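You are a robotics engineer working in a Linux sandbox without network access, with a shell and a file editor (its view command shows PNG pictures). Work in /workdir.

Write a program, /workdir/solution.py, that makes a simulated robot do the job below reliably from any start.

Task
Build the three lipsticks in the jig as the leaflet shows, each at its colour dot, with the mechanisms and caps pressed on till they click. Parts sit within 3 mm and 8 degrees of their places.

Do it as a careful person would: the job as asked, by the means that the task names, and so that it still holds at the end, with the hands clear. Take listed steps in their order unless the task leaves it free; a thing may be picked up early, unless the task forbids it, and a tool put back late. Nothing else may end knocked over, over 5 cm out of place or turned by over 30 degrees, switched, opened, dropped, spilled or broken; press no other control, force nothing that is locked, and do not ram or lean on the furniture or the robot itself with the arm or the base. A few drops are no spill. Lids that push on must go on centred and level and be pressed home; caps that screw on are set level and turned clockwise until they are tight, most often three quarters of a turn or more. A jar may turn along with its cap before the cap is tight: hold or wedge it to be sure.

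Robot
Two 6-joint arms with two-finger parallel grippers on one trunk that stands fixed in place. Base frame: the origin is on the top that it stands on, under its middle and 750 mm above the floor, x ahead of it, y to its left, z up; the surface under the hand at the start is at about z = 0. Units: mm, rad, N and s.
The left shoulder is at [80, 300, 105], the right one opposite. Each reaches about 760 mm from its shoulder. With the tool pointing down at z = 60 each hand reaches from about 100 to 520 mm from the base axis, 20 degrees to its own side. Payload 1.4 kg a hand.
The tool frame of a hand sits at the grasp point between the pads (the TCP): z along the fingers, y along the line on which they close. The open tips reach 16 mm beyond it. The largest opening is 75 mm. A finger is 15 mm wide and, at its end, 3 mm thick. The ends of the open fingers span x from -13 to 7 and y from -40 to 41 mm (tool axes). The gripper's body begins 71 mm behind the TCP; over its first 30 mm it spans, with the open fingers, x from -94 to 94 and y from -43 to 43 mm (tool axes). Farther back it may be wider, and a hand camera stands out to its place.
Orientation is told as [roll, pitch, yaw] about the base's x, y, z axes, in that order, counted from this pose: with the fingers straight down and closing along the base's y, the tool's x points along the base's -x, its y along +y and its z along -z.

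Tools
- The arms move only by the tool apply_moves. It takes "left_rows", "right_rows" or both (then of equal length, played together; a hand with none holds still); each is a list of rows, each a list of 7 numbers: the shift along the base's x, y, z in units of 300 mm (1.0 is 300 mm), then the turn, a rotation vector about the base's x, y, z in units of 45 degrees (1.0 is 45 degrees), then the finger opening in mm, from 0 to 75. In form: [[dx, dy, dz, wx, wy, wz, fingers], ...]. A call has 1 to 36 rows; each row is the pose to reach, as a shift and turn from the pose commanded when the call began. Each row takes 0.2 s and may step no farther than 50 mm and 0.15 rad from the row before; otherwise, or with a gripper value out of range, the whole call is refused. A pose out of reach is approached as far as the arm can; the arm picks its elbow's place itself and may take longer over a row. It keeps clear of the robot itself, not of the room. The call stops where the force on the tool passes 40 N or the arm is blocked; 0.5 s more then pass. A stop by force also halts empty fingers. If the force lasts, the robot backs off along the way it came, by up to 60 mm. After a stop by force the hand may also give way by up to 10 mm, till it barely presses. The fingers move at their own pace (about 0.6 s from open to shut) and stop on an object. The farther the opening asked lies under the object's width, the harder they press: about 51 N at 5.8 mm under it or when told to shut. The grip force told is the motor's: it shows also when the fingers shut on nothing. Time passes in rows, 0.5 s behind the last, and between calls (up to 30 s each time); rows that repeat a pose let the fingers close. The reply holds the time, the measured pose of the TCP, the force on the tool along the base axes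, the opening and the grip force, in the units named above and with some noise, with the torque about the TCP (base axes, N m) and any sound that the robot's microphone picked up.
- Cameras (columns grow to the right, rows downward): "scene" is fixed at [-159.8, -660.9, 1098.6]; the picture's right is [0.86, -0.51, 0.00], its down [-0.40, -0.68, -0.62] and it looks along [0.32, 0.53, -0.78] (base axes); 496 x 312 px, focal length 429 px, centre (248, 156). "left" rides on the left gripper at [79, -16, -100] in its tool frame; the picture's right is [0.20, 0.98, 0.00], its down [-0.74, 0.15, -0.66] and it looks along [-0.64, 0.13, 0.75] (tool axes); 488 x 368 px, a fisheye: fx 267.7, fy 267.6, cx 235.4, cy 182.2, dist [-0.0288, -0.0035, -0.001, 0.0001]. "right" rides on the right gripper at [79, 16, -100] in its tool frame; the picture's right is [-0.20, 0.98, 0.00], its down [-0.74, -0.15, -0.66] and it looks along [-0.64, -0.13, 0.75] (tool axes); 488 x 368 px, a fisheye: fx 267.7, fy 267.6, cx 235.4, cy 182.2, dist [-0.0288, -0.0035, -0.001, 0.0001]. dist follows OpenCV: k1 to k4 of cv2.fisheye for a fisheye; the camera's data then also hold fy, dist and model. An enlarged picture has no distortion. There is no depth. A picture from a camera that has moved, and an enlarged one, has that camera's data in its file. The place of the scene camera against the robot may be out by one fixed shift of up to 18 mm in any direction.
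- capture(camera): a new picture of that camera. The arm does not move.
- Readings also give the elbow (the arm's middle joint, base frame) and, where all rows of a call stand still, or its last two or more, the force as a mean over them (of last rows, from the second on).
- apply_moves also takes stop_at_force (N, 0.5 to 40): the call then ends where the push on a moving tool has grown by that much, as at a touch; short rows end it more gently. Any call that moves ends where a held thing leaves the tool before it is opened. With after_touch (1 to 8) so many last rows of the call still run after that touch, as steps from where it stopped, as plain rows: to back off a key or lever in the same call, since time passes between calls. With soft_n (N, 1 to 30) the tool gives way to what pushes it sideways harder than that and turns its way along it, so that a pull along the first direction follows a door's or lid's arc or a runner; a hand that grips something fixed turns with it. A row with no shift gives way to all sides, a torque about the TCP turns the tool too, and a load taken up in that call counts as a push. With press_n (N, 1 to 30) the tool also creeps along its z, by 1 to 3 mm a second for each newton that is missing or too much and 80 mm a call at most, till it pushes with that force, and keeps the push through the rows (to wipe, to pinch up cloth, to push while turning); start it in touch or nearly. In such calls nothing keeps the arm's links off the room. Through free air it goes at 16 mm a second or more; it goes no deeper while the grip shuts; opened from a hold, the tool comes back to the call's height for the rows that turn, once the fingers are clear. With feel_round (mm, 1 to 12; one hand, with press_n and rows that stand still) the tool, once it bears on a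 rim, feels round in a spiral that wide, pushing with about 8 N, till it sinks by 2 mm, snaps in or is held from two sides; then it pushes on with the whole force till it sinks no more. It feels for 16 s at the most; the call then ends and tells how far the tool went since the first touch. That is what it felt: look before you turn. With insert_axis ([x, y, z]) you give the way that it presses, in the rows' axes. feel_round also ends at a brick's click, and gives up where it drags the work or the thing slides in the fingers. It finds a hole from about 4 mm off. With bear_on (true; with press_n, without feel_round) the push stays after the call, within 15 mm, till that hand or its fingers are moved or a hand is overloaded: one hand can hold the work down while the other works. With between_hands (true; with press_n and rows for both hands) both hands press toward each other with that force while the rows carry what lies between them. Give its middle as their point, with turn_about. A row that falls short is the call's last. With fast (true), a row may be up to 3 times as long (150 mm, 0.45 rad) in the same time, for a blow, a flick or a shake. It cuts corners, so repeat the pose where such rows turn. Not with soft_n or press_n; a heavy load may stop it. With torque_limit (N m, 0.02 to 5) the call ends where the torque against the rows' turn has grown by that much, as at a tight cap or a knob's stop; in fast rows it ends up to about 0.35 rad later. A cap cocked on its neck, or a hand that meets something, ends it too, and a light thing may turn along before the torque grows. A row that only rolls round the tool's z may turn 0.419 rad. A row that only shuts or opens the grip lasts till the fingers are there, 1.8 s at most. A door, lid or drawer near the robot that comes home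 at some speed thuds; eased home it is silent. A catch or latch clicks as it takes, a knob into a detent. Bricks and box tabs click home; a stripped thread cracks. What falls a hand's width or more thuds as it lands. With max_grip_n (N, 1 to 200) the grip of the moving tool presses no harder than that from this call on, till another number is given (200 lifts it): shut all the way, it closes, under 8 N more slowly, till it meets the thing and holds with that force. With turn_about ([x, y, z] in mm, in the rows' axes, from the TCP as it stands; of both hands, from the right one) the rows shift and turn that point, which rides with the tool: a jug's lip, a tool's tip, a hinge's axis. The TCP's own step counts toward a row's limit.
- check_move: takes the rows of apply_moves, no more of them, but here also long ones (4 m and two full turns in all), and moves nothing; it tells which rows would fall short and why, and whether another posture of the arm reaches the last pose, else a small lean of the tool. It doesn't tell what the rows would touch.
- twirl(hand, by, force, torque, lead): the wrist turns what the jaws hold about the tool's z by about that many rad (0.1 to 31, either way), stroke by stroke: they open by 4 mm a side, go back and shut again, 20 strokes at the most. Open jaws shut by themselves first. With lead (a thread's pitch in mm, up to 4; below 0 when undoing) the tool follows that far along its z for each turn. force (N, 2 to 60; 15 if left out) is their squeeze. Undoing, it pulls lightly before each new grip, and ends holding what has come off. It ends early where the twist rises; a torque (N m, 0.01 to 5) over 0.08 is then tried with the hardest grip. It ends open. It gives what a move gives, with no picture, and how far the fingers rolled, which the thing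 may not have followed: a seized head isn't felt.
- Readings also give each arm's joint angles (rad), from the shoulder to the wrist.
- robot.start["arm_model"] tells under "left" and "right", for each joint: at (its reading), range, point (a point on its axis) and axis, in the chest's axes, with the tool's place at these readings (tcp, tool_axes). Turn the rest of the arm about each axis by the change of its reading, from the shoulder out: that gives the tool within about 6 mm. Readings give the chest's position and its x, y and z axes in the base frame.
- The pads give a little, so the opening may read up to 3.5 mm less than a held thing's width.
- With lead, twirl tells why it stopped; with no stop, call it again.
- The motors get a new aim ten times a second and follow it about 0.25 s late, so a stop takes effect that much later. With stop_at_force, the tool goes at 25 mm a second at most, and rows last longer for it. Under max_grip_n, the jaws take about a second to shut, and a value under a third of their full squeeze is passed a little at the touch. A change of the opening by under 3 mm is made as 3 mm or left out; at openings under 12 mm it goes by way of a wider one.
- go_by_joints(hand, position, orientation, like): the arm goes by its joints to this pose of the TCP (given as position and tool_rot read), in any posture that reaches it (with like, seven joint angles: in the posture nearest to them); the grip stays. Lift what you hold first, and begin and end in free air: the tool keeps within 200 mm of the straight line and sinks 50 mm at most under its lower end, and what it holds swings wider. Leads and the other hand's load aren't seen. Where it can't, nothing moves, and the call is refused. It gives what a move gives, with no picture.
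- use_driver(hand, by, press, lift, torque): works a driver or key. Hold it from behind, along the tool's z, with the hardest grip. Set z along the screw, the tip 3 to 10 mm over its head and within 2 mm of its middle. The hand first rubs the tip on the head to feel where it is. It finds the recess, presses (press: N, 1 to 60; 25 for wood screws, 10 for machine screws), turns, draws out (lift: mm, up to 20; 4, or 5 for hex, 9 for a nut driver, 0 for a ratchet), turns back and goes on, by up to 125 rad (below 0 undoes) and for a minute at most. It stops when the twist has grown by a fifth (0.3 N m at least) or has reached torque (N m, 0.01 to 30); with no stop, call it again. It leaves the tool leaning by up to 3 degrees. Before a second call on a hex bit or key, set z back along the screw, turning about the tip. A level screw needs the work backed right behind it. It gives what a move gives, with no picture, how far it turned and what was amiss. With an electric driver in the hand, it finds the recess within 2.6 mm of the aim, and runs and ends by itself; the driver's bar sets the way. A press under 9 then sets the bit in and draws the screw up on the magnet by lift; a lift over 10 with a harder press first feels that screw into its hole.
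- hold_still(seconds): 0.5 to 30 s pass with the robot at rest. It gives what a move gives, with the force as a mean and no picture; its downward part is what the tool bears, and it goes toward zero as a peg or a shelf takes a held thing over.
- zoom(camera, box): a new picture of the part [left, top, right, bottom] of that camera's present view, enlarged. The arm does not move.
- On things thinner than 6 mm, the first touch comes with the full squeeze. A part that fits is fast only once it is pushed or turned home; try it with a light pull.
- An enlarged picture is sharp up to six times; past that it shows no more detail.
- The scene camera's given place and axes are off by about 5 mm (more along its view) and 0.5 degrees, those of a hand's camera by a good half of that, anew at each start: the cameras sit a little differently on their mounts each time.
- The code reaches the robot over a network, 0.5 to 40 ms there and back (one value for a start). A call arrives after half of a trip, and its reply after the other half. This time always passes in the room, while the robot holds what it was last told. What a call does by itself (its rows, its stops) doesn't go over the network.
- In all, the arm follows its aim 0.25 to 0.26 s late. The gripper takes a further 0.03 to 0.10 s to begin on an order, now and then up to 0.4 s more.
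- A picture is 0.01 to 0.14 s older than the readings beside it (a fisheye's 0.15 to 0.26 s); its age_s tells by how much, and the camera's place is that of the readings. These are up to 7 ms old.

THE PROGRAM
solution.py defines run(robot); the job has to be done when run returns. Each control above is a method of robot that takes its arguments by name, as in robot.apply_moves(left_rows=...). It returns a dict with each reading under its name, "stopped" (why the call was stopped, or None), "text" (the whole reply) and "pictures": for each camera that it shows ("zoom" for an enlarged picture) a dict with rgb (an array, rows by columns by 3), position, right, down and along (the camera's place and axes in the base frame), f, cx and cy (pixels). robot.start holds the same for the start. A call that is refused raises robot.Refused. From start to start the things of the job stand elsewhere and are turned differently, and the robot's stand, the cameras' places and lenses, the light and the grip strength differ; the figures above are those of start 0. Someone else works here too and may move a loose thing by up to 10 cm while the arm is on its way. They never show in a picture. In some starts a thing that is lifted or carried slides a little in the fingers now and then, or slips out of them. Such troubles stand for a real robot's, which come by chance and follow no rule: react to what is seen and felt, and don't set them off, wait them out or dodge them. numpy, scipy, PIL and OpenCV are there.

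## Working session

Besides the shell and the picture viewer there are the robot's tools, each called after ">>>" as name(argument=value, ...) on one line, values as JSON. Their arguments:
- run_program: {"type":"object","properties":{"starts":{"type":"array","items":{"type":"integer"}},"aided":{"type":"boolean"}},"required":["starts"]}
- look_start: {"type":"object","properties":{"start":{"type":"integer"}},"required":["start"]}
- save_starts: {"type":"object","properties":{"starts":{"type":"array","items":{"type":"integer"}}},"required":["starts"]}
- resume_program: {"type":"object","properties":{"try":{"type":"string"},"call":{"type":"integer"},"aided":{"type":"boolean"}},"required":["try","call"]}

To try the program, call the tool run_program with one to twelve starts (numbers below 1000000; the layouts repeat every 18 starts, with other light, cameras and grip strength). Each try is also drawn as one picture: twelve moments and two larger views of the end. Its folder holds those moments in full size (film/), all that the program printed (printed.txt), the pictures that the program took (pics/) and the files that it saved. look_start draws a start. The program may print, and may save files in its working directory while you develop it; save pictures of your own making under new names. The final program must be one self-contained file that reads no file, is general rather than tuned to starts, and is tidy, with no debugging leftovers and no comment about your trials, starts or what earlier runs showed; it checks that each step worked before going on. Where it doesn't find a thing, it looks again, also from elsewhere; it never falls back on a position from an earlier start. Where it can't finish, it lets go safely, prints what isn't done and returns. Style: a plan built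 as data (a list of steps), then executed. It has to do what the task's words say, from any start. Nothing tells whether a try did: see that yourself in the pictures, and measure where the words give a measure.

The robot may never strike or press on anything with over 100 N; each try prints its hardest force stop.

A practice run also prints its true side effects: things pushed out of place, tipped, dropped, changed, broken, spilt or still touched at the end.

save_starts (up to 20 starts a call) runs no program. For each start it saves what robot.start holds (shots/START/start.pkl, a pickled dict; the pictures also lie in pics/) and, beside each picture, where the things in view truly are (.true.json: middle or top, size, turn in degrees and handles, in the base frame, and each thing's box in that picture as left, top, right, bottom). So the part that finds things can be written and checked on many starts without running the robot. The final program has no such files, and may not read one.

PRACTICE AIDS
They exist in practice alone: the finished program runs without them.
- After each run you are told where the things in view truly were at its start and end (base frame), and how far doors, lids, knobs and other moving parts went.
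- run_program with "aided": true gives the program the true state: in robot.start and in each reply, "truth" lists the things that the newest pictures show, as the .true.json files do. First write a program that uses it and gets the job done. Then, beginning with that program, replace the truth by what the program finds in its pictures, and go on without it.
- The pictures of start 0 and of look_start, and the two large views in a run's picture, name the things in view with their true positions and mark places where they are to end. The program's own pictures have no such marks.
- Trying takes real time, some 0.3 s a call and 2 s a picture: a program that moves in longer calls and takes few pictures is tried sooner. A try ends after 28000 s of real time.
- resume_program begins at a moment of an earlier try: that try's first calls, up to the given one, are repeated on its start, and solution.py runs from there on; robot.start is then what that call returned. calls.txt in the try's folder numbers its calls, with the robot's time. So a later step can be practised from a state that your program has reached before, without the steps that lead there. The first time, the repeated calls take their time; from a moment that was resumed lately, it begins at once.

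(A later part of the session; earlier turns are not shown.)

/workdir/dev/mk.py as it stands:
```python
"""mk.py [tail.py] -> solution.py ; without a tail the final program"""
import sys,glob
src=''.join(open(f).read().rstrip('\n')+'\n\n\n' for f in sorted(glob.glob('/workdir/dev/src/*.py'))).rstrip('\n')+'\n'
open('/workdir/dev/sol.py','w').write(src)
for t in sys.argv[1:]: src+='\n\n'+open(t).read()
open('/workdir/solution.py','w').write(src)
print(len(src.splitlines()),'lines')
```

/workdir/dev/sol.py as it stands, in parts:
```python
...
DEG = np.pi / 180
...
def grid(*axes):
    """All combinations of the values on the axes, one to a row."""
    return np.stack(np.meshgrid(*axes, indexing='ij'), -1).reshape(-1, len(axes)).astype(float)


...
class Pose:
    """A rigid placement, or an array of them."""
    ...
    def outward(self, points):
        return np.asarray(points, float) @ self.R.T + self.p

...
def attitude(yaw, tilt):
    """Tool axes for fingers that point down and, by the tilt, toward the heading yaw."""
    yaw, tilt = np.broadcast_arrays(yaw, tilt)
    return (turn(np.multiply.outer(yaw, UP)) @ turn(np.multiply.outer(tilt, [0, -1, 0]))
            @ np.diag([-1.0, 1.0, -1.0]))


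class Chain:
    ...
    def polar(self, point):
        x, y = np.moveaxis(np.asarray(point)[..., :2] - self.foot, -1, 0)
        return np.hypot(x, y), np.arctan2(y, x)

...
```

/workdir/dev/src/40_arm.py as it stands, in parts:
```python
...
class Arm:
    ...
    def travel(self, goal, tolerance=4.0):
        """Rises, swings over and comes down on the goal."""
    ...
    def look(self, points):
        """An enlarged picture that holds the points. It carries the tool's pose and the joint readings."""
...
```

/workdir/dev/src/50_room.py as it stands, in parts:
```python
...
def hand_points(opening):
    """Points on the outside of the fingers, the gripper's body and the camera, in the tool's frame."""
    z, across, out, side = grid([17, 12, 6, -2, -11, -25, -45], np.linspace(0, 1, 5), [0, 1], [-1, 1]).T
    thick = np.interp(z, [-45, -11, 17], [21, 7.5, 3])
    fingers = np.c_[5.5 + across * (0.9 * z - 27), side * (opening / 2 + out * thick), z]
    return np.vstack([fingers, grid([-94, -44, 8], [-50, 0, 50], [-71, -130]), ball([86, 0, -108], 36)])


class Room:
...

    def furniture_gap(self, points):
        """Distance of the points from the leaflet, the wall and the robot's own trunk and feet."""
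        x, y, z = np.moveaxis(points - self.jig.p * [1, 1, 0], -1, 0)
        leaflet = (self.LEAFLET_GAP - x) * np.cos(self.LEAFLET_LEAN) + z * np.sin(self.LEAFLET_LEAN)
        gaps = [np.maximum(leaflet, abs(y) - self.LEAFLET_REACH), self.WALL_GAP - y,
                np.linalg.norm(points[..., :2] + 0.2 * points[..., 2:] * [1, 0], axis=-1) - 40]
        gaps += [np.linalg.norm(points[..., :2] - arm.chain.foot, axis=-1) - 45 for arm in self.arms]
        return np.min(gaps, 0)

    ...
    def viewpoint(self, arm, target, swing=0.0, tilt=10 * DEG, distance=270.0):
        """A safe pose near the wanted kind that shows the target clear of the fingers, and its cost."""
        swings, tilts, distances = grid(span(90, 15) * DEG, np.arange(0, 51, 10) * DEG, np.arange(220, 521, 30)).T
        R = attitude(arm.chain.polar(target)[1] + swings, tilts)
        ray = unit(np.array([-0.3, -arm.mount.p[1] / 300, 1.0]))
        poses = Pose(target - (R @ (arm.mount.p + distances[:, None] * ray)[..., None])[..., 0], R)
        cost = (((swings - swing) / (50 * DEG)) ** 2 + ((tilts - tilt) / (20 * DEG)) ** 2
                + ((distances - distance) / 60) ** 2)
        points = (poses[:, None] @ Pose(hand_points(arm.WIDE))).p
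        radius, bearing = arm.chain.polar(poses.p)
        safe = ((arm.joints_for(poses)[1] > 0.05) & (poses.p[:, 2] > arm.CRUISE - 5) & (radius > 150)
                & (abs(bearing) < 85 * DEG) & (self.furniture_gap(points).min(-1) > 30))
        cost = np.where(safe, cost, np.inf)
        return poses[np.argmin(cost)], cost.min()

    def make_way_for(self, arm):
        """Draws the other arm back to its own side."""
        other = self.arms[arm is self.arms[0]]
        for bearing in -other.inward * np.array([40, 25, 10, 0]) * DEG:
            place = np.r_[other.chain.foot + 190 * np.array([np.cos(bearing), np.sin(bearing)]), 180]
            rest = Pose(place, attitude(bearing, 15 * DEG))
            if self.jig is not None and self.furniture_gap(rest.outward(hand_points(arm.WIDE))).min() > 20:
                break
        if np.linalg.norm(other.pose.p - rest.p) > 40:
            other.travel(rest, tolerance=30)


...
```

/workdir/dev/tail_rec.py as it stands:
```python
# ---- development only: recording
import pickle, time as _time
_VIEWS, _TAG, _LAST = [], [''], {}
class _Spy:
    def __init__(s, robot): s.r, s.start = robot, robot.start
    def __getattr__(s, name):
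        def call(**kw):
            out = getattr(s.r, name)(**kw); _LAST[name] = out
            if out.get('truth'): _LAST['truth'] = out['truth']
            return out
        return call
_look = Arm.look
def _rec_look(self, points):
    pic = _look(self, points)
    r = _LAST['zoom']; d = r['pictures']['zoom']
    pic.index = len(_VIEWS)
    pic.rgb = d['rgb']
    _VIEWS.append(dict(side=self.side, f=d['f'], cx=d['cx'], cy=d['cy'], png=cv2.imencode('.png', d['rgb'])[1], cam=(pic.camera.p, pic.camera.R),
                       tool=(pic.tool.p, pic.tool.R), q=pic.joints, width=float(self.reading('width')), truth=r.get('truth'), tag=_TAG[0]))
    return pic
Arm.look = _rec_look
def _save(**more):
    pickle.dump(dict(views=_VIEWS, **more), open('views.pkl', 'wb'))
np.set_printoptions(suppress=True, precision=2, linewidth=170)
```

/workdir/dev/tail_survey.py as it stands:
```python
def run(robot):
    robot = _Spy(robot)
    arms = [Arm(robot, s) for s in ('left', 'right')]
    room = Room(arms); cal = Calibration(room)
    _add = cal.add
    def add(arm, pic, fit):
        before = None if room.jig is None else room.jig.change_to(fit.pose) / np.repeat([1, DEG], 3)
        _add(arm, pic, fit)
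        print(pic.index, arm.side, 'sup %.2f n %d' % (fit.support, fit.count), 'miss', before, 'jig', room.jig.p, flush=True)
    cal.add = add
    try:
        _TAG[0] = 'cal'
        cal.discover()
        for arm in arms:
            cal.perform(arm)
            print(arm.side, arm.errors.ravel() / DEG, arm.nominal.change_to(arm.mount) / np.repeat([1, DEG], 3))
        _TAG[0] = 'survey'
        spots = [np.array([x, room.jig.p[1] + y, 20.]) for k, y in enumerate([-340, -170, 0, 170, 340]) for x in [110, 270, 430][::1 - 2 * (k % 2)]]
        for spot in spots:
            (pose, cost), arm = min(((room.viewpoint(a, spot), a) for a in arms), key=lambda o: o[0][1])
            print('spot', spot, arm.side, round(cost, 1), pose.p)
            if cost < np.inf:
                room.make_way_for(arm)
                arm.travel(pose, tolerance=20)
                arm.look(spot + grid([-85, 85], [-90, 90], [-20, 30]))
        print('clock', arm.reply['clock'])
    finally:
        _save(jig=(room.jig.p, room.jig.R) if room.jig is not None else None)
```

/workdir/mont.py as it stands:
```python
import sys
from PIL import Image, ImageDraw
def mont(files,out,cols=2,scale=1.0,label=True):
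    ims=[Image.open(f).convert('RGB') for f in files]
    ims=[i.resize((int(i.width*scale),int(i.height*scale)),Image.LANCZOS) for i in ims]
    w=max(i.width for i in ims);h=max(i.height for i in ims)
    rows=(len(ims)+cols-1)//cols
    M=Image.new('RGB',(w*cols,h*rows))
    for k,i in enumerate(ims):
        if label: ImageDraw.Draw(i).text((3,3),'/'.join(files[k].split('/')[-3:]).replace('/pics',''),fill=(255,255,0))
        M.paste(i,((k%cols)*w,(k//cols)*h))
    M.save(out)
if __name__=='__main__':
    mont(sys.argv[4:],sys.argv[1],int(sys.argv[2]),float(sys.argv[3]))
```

View /tmp/m.png

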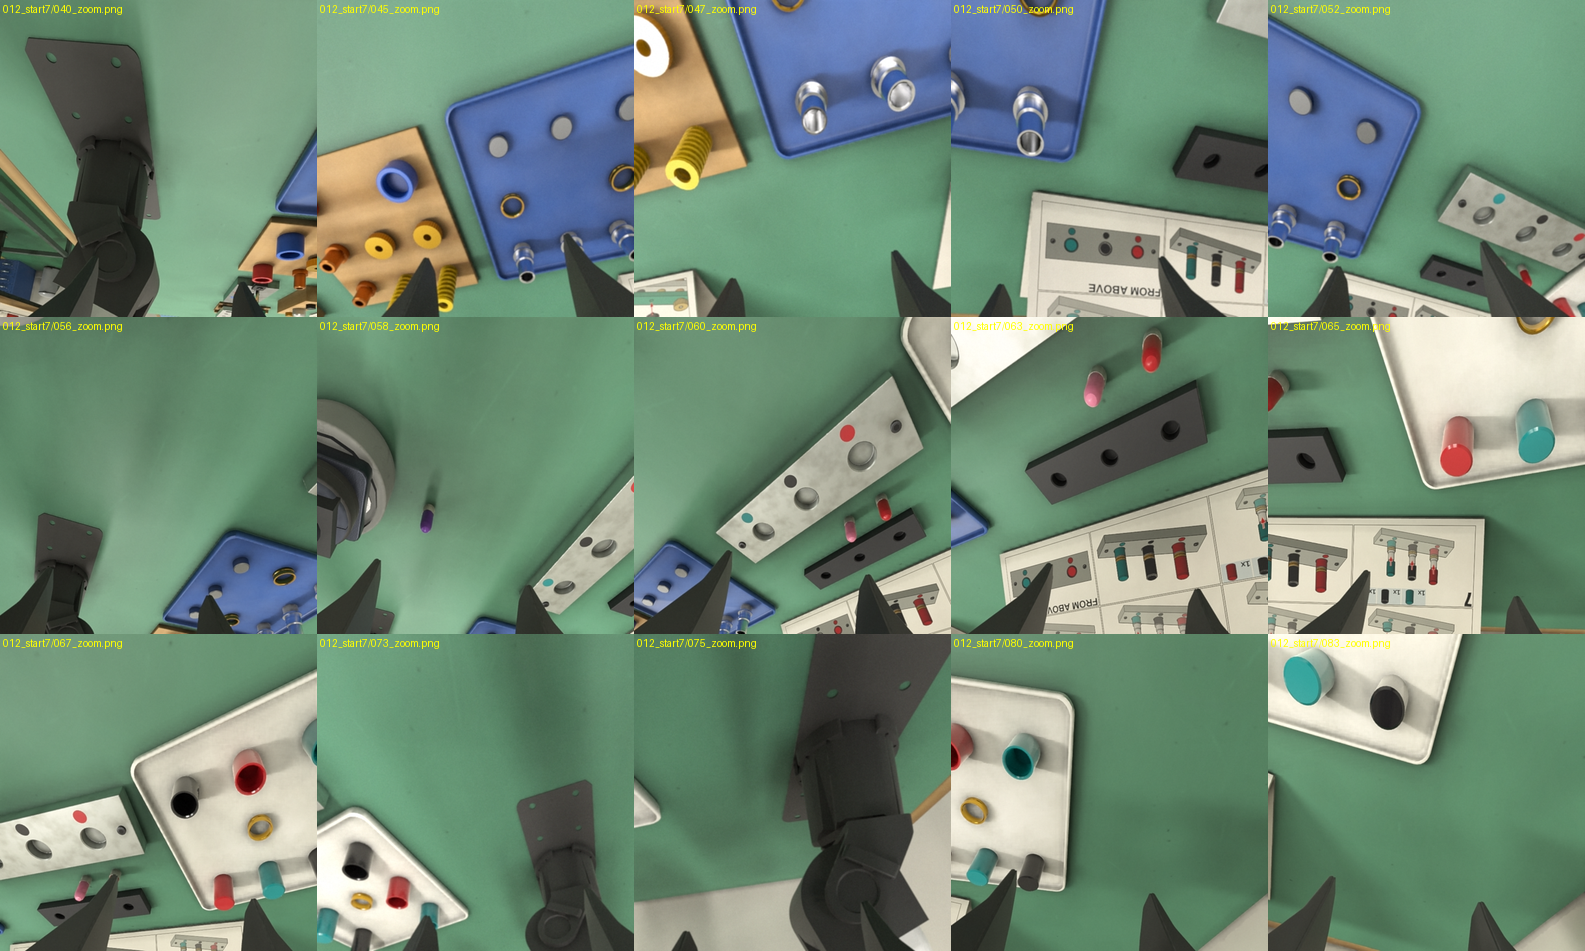

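```bash
cd /workdir && python3 - <<'EOF'
p='/workdir/dev/src/50_room.py'
s=open(p).read()
s=s.replace('''    def furniture_gap(self, points):
        """Distance of the points from the leaflet, the wall and the robot's own trunk and feet."""''','''    def furniture_gap(self, arm, points):
        """Distance of a hand's points from the leaflet, the wall, the trunk and the arms' feet."""''')
s=s.replace('''        gaps += [np.linalg.norm(points[..., :2] - arm.chain.foot, axis=-1) - 45 for arm in self.arms]
''','''        gaps += [np.linalg.norm(points[..., :2] - each.chain.foot, axis=-1) - (42 if each is arm else 90)
                 for each in self.arms]
''')
s=s.replace("self.furniture_gap(points).min(-1) > 30","self.furniture_gap(arm, points).min(-1) > 30")
s=s.replace("self.jig is not None and self.furniture_gap(rest.outward(hand_points(arm.WIDE))).min() > 20","self.jig and self.furniture_gap(other, rest.outward(hand_points(arm.WIDE))).min() > 10")
s=s.replace("other.chain.foot + 190 *","other.chain.foot + 210 *")
open(p,'w').write(s)
p='/workdir/dev/tail_survey.py'
s=open(p).read()
s=s.replace("print(pic.index,","log(pic.index,").replace("print(arm.side,","log(arm.side,").replace("print('spot'","log('spot'")
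s=s.replace("def run(robot):","def log(*a, **k): print(*a, file=open('log.txt', 'a'))\ndef run(robot):")
s=s.replace("        print('clock', arm.reply['clock'])\n","""        _TAG[0] = 'leaflet'
        arm = arms[0] if room.jig.p[1] > 0 else arms[1]
        room.make_way_for(arm)
        b = arm.chain.polar(room.jig.p + [200, 0, 0])[1]
        arm.travel(Pose(np.r_[arm.chain.foot + 230 * np.array([np.cos(b), np.sin(b)]), 230], attitude(b * 0.8, 50 * DEG)), tolerance=20)
        arm.look(room.jig.p + grid([200, 260], [-230, 230], [-20, 270]))
        arm.look(room.jig.p + grid([200, 230], [-60, 230], [20, 170]))
""")
open(p,'w').write(s)
EOF
python3 dev/mk.py dev/tail_rec.py dev/tail_survey.py
```

```text
849 lines
```

>>> run_program(starts=[1,13,16], aided=true)

```text
start 1: the program ran to its end; ended at 146 s after 77 calls; force stops 0; side effects: none; picture: runs/013_start1/film.png
truly, at the start (base frame, mm): red lipstick base middle [183.0, 500.0, 19.0], turned -73.0 degrees; steel weight middle [133.0, 25.0, 10.0], turned -77.0 degrees; pink dummy bullet middle [380.0, 346.0, 20.0], turned -35.0 degrees; gold collar middle [240.0, 517.0, 9.0], turned -73.0 degrees; black lipstick base middle [199.0, 446.0, 19.0], turned -73.0 degrees; steel weight middle [146.0, -30.0, 10.0], turned -77.0 degrees; red dummy bullet middle [154.0, 296.0, 20.0], turned -155.0 degrees; gold collar middle [191.0, 39.0, 9.0], turned -77.0 degrees; teal lipstick base middle [167.0, 554.0, 19.0], turned -73.0 degrees; steel weight middle [158.0, -84.0, 10.0], turned -77.0 degrees; purple dummy bullet middle [336.0, 321.0, 20.0], turned -60.0 degrees; gold collar middle [217.0, -71.0, 9.0], turned -77.0 degrees; silver mechanism middle [250.0, 52.0, 31.0],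 turned -77.0 degrees; red lipstick cap middle [314.0, 481.0, 24.0], turned -73.0 degrees; silver mechanism middle [263.0, -2.0, 31.0], turned -77.0 degrees; black lipstick cap middle [282.0, 588.0, 24.0], turned -73.0 degrees
truly, at the end (base frame, mm): red lipstick base middle [183.0, 500.0, 19.0], turned -73.0 degrees; steel weight middle [133.0, 25.0, 10.0], turned -77.0 degrees; pink dummy bullet middle [380.0, 346.0, 20.0], turned -35.0 degrees; gold collar middle [240.0, 517.0, 9.0], turned -73.0 degrees; black lipstick base middle [199.0, 446.0, 19.0], turned -73.0 degrees; steel weight middle [146.0, -30.0, 10.0], turned -77.0 degrees; red dummy bullet middle [154.0, 296.0, 20.0], turned -155.0 degrees; gold collar middle [191.0, 39.0, 9.0], turned -77.0 degrees; teal lipstick base middle [167.0, 554.0, 19.0], turned -73.0 degrees; steel weight middle [158.0, -84.0, 10.0], turned -77.0 degrees; purple dummy bullet middle [336.0, 321.0, 20.0], turned -60.0 degrees; silver mechanism middle [250.0, 52.0, 31.0], turned -77.0 degrees; red lipstick cap middle [314.0, 481.0, 24.0], turned -73.0 degrees; black lipstick cap middle [282.0, 588.0, 24.0], turned -73.0 degrees; teal lipstick cap middle [298.0, 534.0, 24.0], turned -73.0 degrees; red nest middle [260.0, -308.0, 21.0], turned -90.0 degrees

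start 13: the program ran to its end; ended at 120 s after 73 calls; force stops 0; side effects: none; picture: runs/013_start13/film.png
truly, at the start (base frame, mm): red lipstick base middle [156.0, 40.0, 19.0], turned -66.0 degrees; steel weight middle [265.0, -358.0, 10.0], turned -90.0 degrees; pink dummy bullet middle [338.0, -213.0, 20.0], turned 34.0 degrees; gold collar middle [211.0, 65.0, 9.0], turned -66.0 degrees; black lipstick base middle [179.0, -11.0, 19.0], turned -66.0 degrees; steel weight middle [264.0, -414.0, 10.0], turned -90.0 degrees; red dummy bullet middle [194.0, -293.0, 20.0], turned 146.0 degrees; gold collar middle [325.0, -358.0, 9.0], turned -90.0 degrees; teal lipstick base middle [133.0, 91.0, 19.0], turned -66.0 degrees; steel weight middle [264.0, -470.0, 10.0], turned -90.0 degrees; gold collar middle [324.0, -470.0, 9.0], turned -90.0 degrees; silver mechanism middle [385.0, -359.0, 31.0], turned -90.0 degrees; red lipstick cap middle [289.0, 38.0, 24.0], turned -66.0 degrees; silver mechanism middle [384.0, -415.0, 31.0], turned -90.0 degrees; black lipstick cap middle [243.0, 140.0, 24.0], turned -66.0 degrees; silver mechanism middle [384.0, -471.0, 31.0], turned -90.0 degrees
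truly, at the end (base frame, mm): red lipstick base middle [156.0, 40.0, 19.0], turned -66.0 degrees; steel weight middle [265.0, -358.0, 10.0], turned -90.0 degrees; pink dummy bullet middle [338.0, -213.0, 20.0], turned 34.0 degrees; gold collar middle [211.0, 65.0, 9.0], turned -66.0 degrees; black lipstick base middle [179.0, -11.0, 19.0], turned -66.0 degrees; steel weight middle [264.0, -414.0, 10.0], turned -90.0 degrees; red dummy bullet middle [194.0, -293.0, 20.0], turned 146.0 degrees; gold collar middle [325.0, -358.0, 9.0], turned -90.0 degrees; teal lipstick base middle [133.0, 91.0, 19.0], turned -66.0 degrees; steel weight middle [264.0, -470.0, 10.0], turned -90.0 degrees; purple dummy bullet middle [204.0, -154.0, 20.0], turned 111.0 degrees; gold collar middle [324.0, -470.0, 9.0], turned -90.0 degrees; silver mechanism middle [385.0, -359.0, 31.0], turned -90.0 degrees; red lipstick cap middle [289.0, 38.0, 24.0], turned -66.0 degrees; silver mechanism middle [384.0, -415.0, 31.0], turned -90.0 degrees; black lipstick cap middle [243.0, 140.0, 24.0], turned -66.0 degrees

start 16: the program ran to its end; ended at 148 s after 78 calls; force stops 0; side effects: none; picture: runs/013_start16/film.png
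truly, at the start (base frame, mm): red lipstick base middle [156.0, 475.0, 19.0], turned -79.0 degrees; steel weight middle [309.0, 36.0, 10.0], turned -97.0 degrees; pink dummy bullet middle [79.0, 3.0, 20.0], turned 38.0 degrees; gold collar middle [215.0, 486.0, 9.0], turned -79.0 degrees; black lipstick base middle [167.0, 420.0, 19.0], turned -79.0 degrees; steel weight middle [302.0, -19.0, 10.0], turned -97.0 degrees; red dummy bullet middle [457.0, 411.0, 20.0], turned -111.0 degrees; gold collar middle [368.0, 28.0, 9.0], turned -97.0 degrees; teal lipstick base middle [146.0, 530.0, 19.0], turned -79.0 degrees; steel weight middle [294.0, -75.0, 10.0], turned -97.0 degrees; purple dummy bullet middle [133.0, 268.0, 20.0], turned 77.0 degrees; gold collar middle [354.0, -83.0, 9.0], turned -97.0 degrees; silver mechanism middle [428.0, 21.0, 31.0], turned -97.0 degrees; red lipstick cap middle [285.0, 442.0, 24.0], turned -79.0 degrees; silver mechanism middle [421.0, -35.0, 31.0], turned -97.0 degrees; black lipstick cap middle [264.0, 552.0, 24.0], turned -79.0 degrees
truly, at the end (base frame, mm): red lipstick base middle [156.0, 475.0, 19.0], turned -79.0 degrees; steel weight middle [309.0, 36.0, 10.0], turned -97.0 degrees; pink dummy bullet middle [79.0, 3.0, 20.0], turned 38.0 degrees; gold collar middle [215.0, 486.0, 9.0], turned -79.0 degrees; black lipstick base middle [167.0, 420.0, 19.0], turned -79.0 degrees; steel weight middle [302.0, -19.0, 10.0], turned -97.0 degrees; red dummy bullet middle [457.0, 411.0, 20.0], turned -111.0 degrees; gold collar middle [368.0, 28.0, 9.0], turned -97.0 degrees; teal lipstick base middle [146.0, 530.0, 19.0], turned -79.0 degrees; steel weight middle [294.0, -75.0, 10.0], turned -97.0 degrees; purple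 dummy bullet middle [133.0, 268.0, 20.0], turned 77.0 degrees; gold collar middle [354.0, -83.0, 9.0], turned -97.0 degrees; silver mechanism middle [428.0, 21.0, 31.0], turned -97.0 degrees; red lipstick cap middle [285.0, 442.0, 24.0], turned -79.0 degrees; silver mechanism middle [421.0, -35.0, 31.0], turned -97.0 degrees; black lipstick cap middle [264.0, 552.0, 24.0], turned -79.0 degrees
```

```bash
cd /workdir; cat runs/013_start1/log.txt; grep -v spot runs/013_start13/log.txt; python3 mont.py /tmp/m.png 6 0.53 $(ls runs/013_start1/pics/*zoom.png | tail -17) $(ls runs/013_start13/pics/*zoom.png | tail -1)
```

```text
1 left sup 0.87 n 356 miss None jig [273.59 231.1   20.  ]
2 left sup 0.90 n 356 miss [-1.79  3.56 -1.81  0.65  1.09  0.23] jig [270.16 228.43  20.  ]
3 left sup 0.93 n 350 miss [-1.16 -0.02 -0.09 -0.32  0.87 -0.25] jig [269.71 229.63  20.  ]
4 left sup 0.92 n 356 miss [-0.19  1.07  0.55 -0.16  0.53 -0.08] jig [269.85 230.47  20.  ]
5 left sup 0.86 n 356 miss [ 1.52  1.01  0.71 -0.2  -0.01 -0.1 ] jig [270.49 230.51  20.  ]
6 left sup 0.84 n 356 miss [-0.67 -0.16 -0.77  0.51  0.23  0.16] jig [270.83 229.72  20.  ]
left [-0.   -1.04  0.32  1.73 -0.77 -0.99 -0.    0.1   0.11  0.27 -0.93 -0.  ] [ 3.58 -1.14 -1.08 -0.25  0.15 -0.29]
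8 right sup 0.86 n 356 miss [ 7.51 22.3  21.44  4.49  1.09 -1.7 ] jig [271.29 230.81  20.  ]
9 right sup 0.86 n 356 miss [-3.27  1.24  3.41  0.18 -0.48  0.13] jig [272.03 233.19  20.  ]
10 right sup 0.86 n 356 miss [ 0.77 -0.16 -0.52  0.31  0.21 -0.1 ] jig [271.9  232.78  20.  ]
11 right sup 0.85 n 320 miss [-0.95  0.17 -4.78  0.18  0.17  0.08] jig [271.84 232.6   20.  ]
12 right sup 0.85 n 356 miss [-1.26 -0.11  1.22  0.08  0.03 -0.11] jig [271.72 232.21  20.  ]
right [ 0.34  0.65 -0.34  2.43  0.86 -3.31  0.    0.07  0.25  0.04 -0.13 -0.  ] [-0.26  0.76 -0.37 -0.19 -0.07 -0.26]
spot [ 110.   -107.79   20.  ] left 0.1 [111.74 -93.52 157.92]
spot [ 270.   -107.79   20.  ] right 0.0 [ 248.09 -130.48  184.89]
spot [ 430.   -107.79   20.  ] right 0.1 [ 415.69 -119.34  158.13]
spot [430.    62.21  20.  ] left 0.3 [384.22  93.81 177.42]
spot [270.    62.21  20.  ] left 0.0 [253.22  83.97 184.68]
spot [110.    62.21  20.  ] left 0.0 [106.16  89.42 184.68]
spot [110.   232.21  20.  ] right 1.4 [147.61 154.87 164.17]
spot [270.   232.21  20.  ] left 0.2 [260.16 242.69 157.92]
spot [430.   232.21  20.  ] left 0.1 [402.53 231.82 184.68]
spot [430.   402.21  20.  ] left 0.1 [402.57 403.82 184.68]
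spot [270.   402.21  20.  ] left 0.1 [255.94 399.21 157.92]
spot [110.   402.21  20.  ] right 7.1 [200.1  209.59 161.61]
spot [110.   572.21  20.  ] left 0.0 [103.26 545.57 184.68]
spot [270.   572.21  20.  ] left 0.0 [251.81 551.61 184.68]
spot [430.   572.21  20.  ] left 0.3 [384.14 540.72 177.42]
1 left sup 0.88 n 281 miss None jig [ 291.95 -165.59   20.  ]
2 left sup 0.94 n 356 miss [-3.6  -5.58  6.26 -1.09  0.43  0.29] jig [ 284.75 -169.56   20.  ]
3 left sup 0.83 n 326 miss [-0.92 -0.46 -3.67 -0.35 -0.06  0.35] jig [ 282.4  -166.76   20.  ]
4 left sup 0.95 n 350 miss [-0.48 -0.3   1.41 -0.1   1.06  0.  ] jig [ 283.02 -167.43   20.  ]
5 left sup 0.94 n 356 miss [-0.76  0.77 -0.18  0.2   0.76  0.07] jig [ 283.38 -166.91   20.  ]
6 left sup 0.89 n 356 miss [2.14 1.48 0.74 0.02 0.66 0.49] jig [ 283.88 -167.24   20.  ]
left [ 0.   -0.84 -1.5  -0.34  0.99 -1.4   0.    0.32  0.52  0.62  0.22  0.  ] [ 3.99  0.95 -1.72  0.18 -0.01  0.28]
8 right sup 0.88 n 354 miss [ 4.2  26.5  12.93  2.88 -3.91  3.88] jig [ 274.06 -171.26   20.  ]
9 right sup 0.93 n 356 miss [ 0.38 -2.24 -2.22  0.02 -0.04 -0.21] jig [ 267.73 -174.4    20.  ]
10 right sup 0.92 n 356 miss [-1.49 -0.25 -0.21  0.26  0.49  0.08] jig [ 268.1 -174.4   20. ]
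11 right sup 0.86 n 326 miss [ 0.05  0.6  -0.65  0.38  0.5   0.03] jig [ 268.54 -174.26   20.  ]
12 right sup 0.80 n 356 miss [-4.25 -2.18 -1.36 -0.49  0.67 -0.03] jig [ 267.06 -174.95   20.  ]
right [-2.5  -0.02  0.83  4.26 -0.27  3.12 -0.   -0.07  0.1   0.28 -0.88 -0.  ] [-3.84  1.72 -0.17  0.31  0.44  0.64]
```

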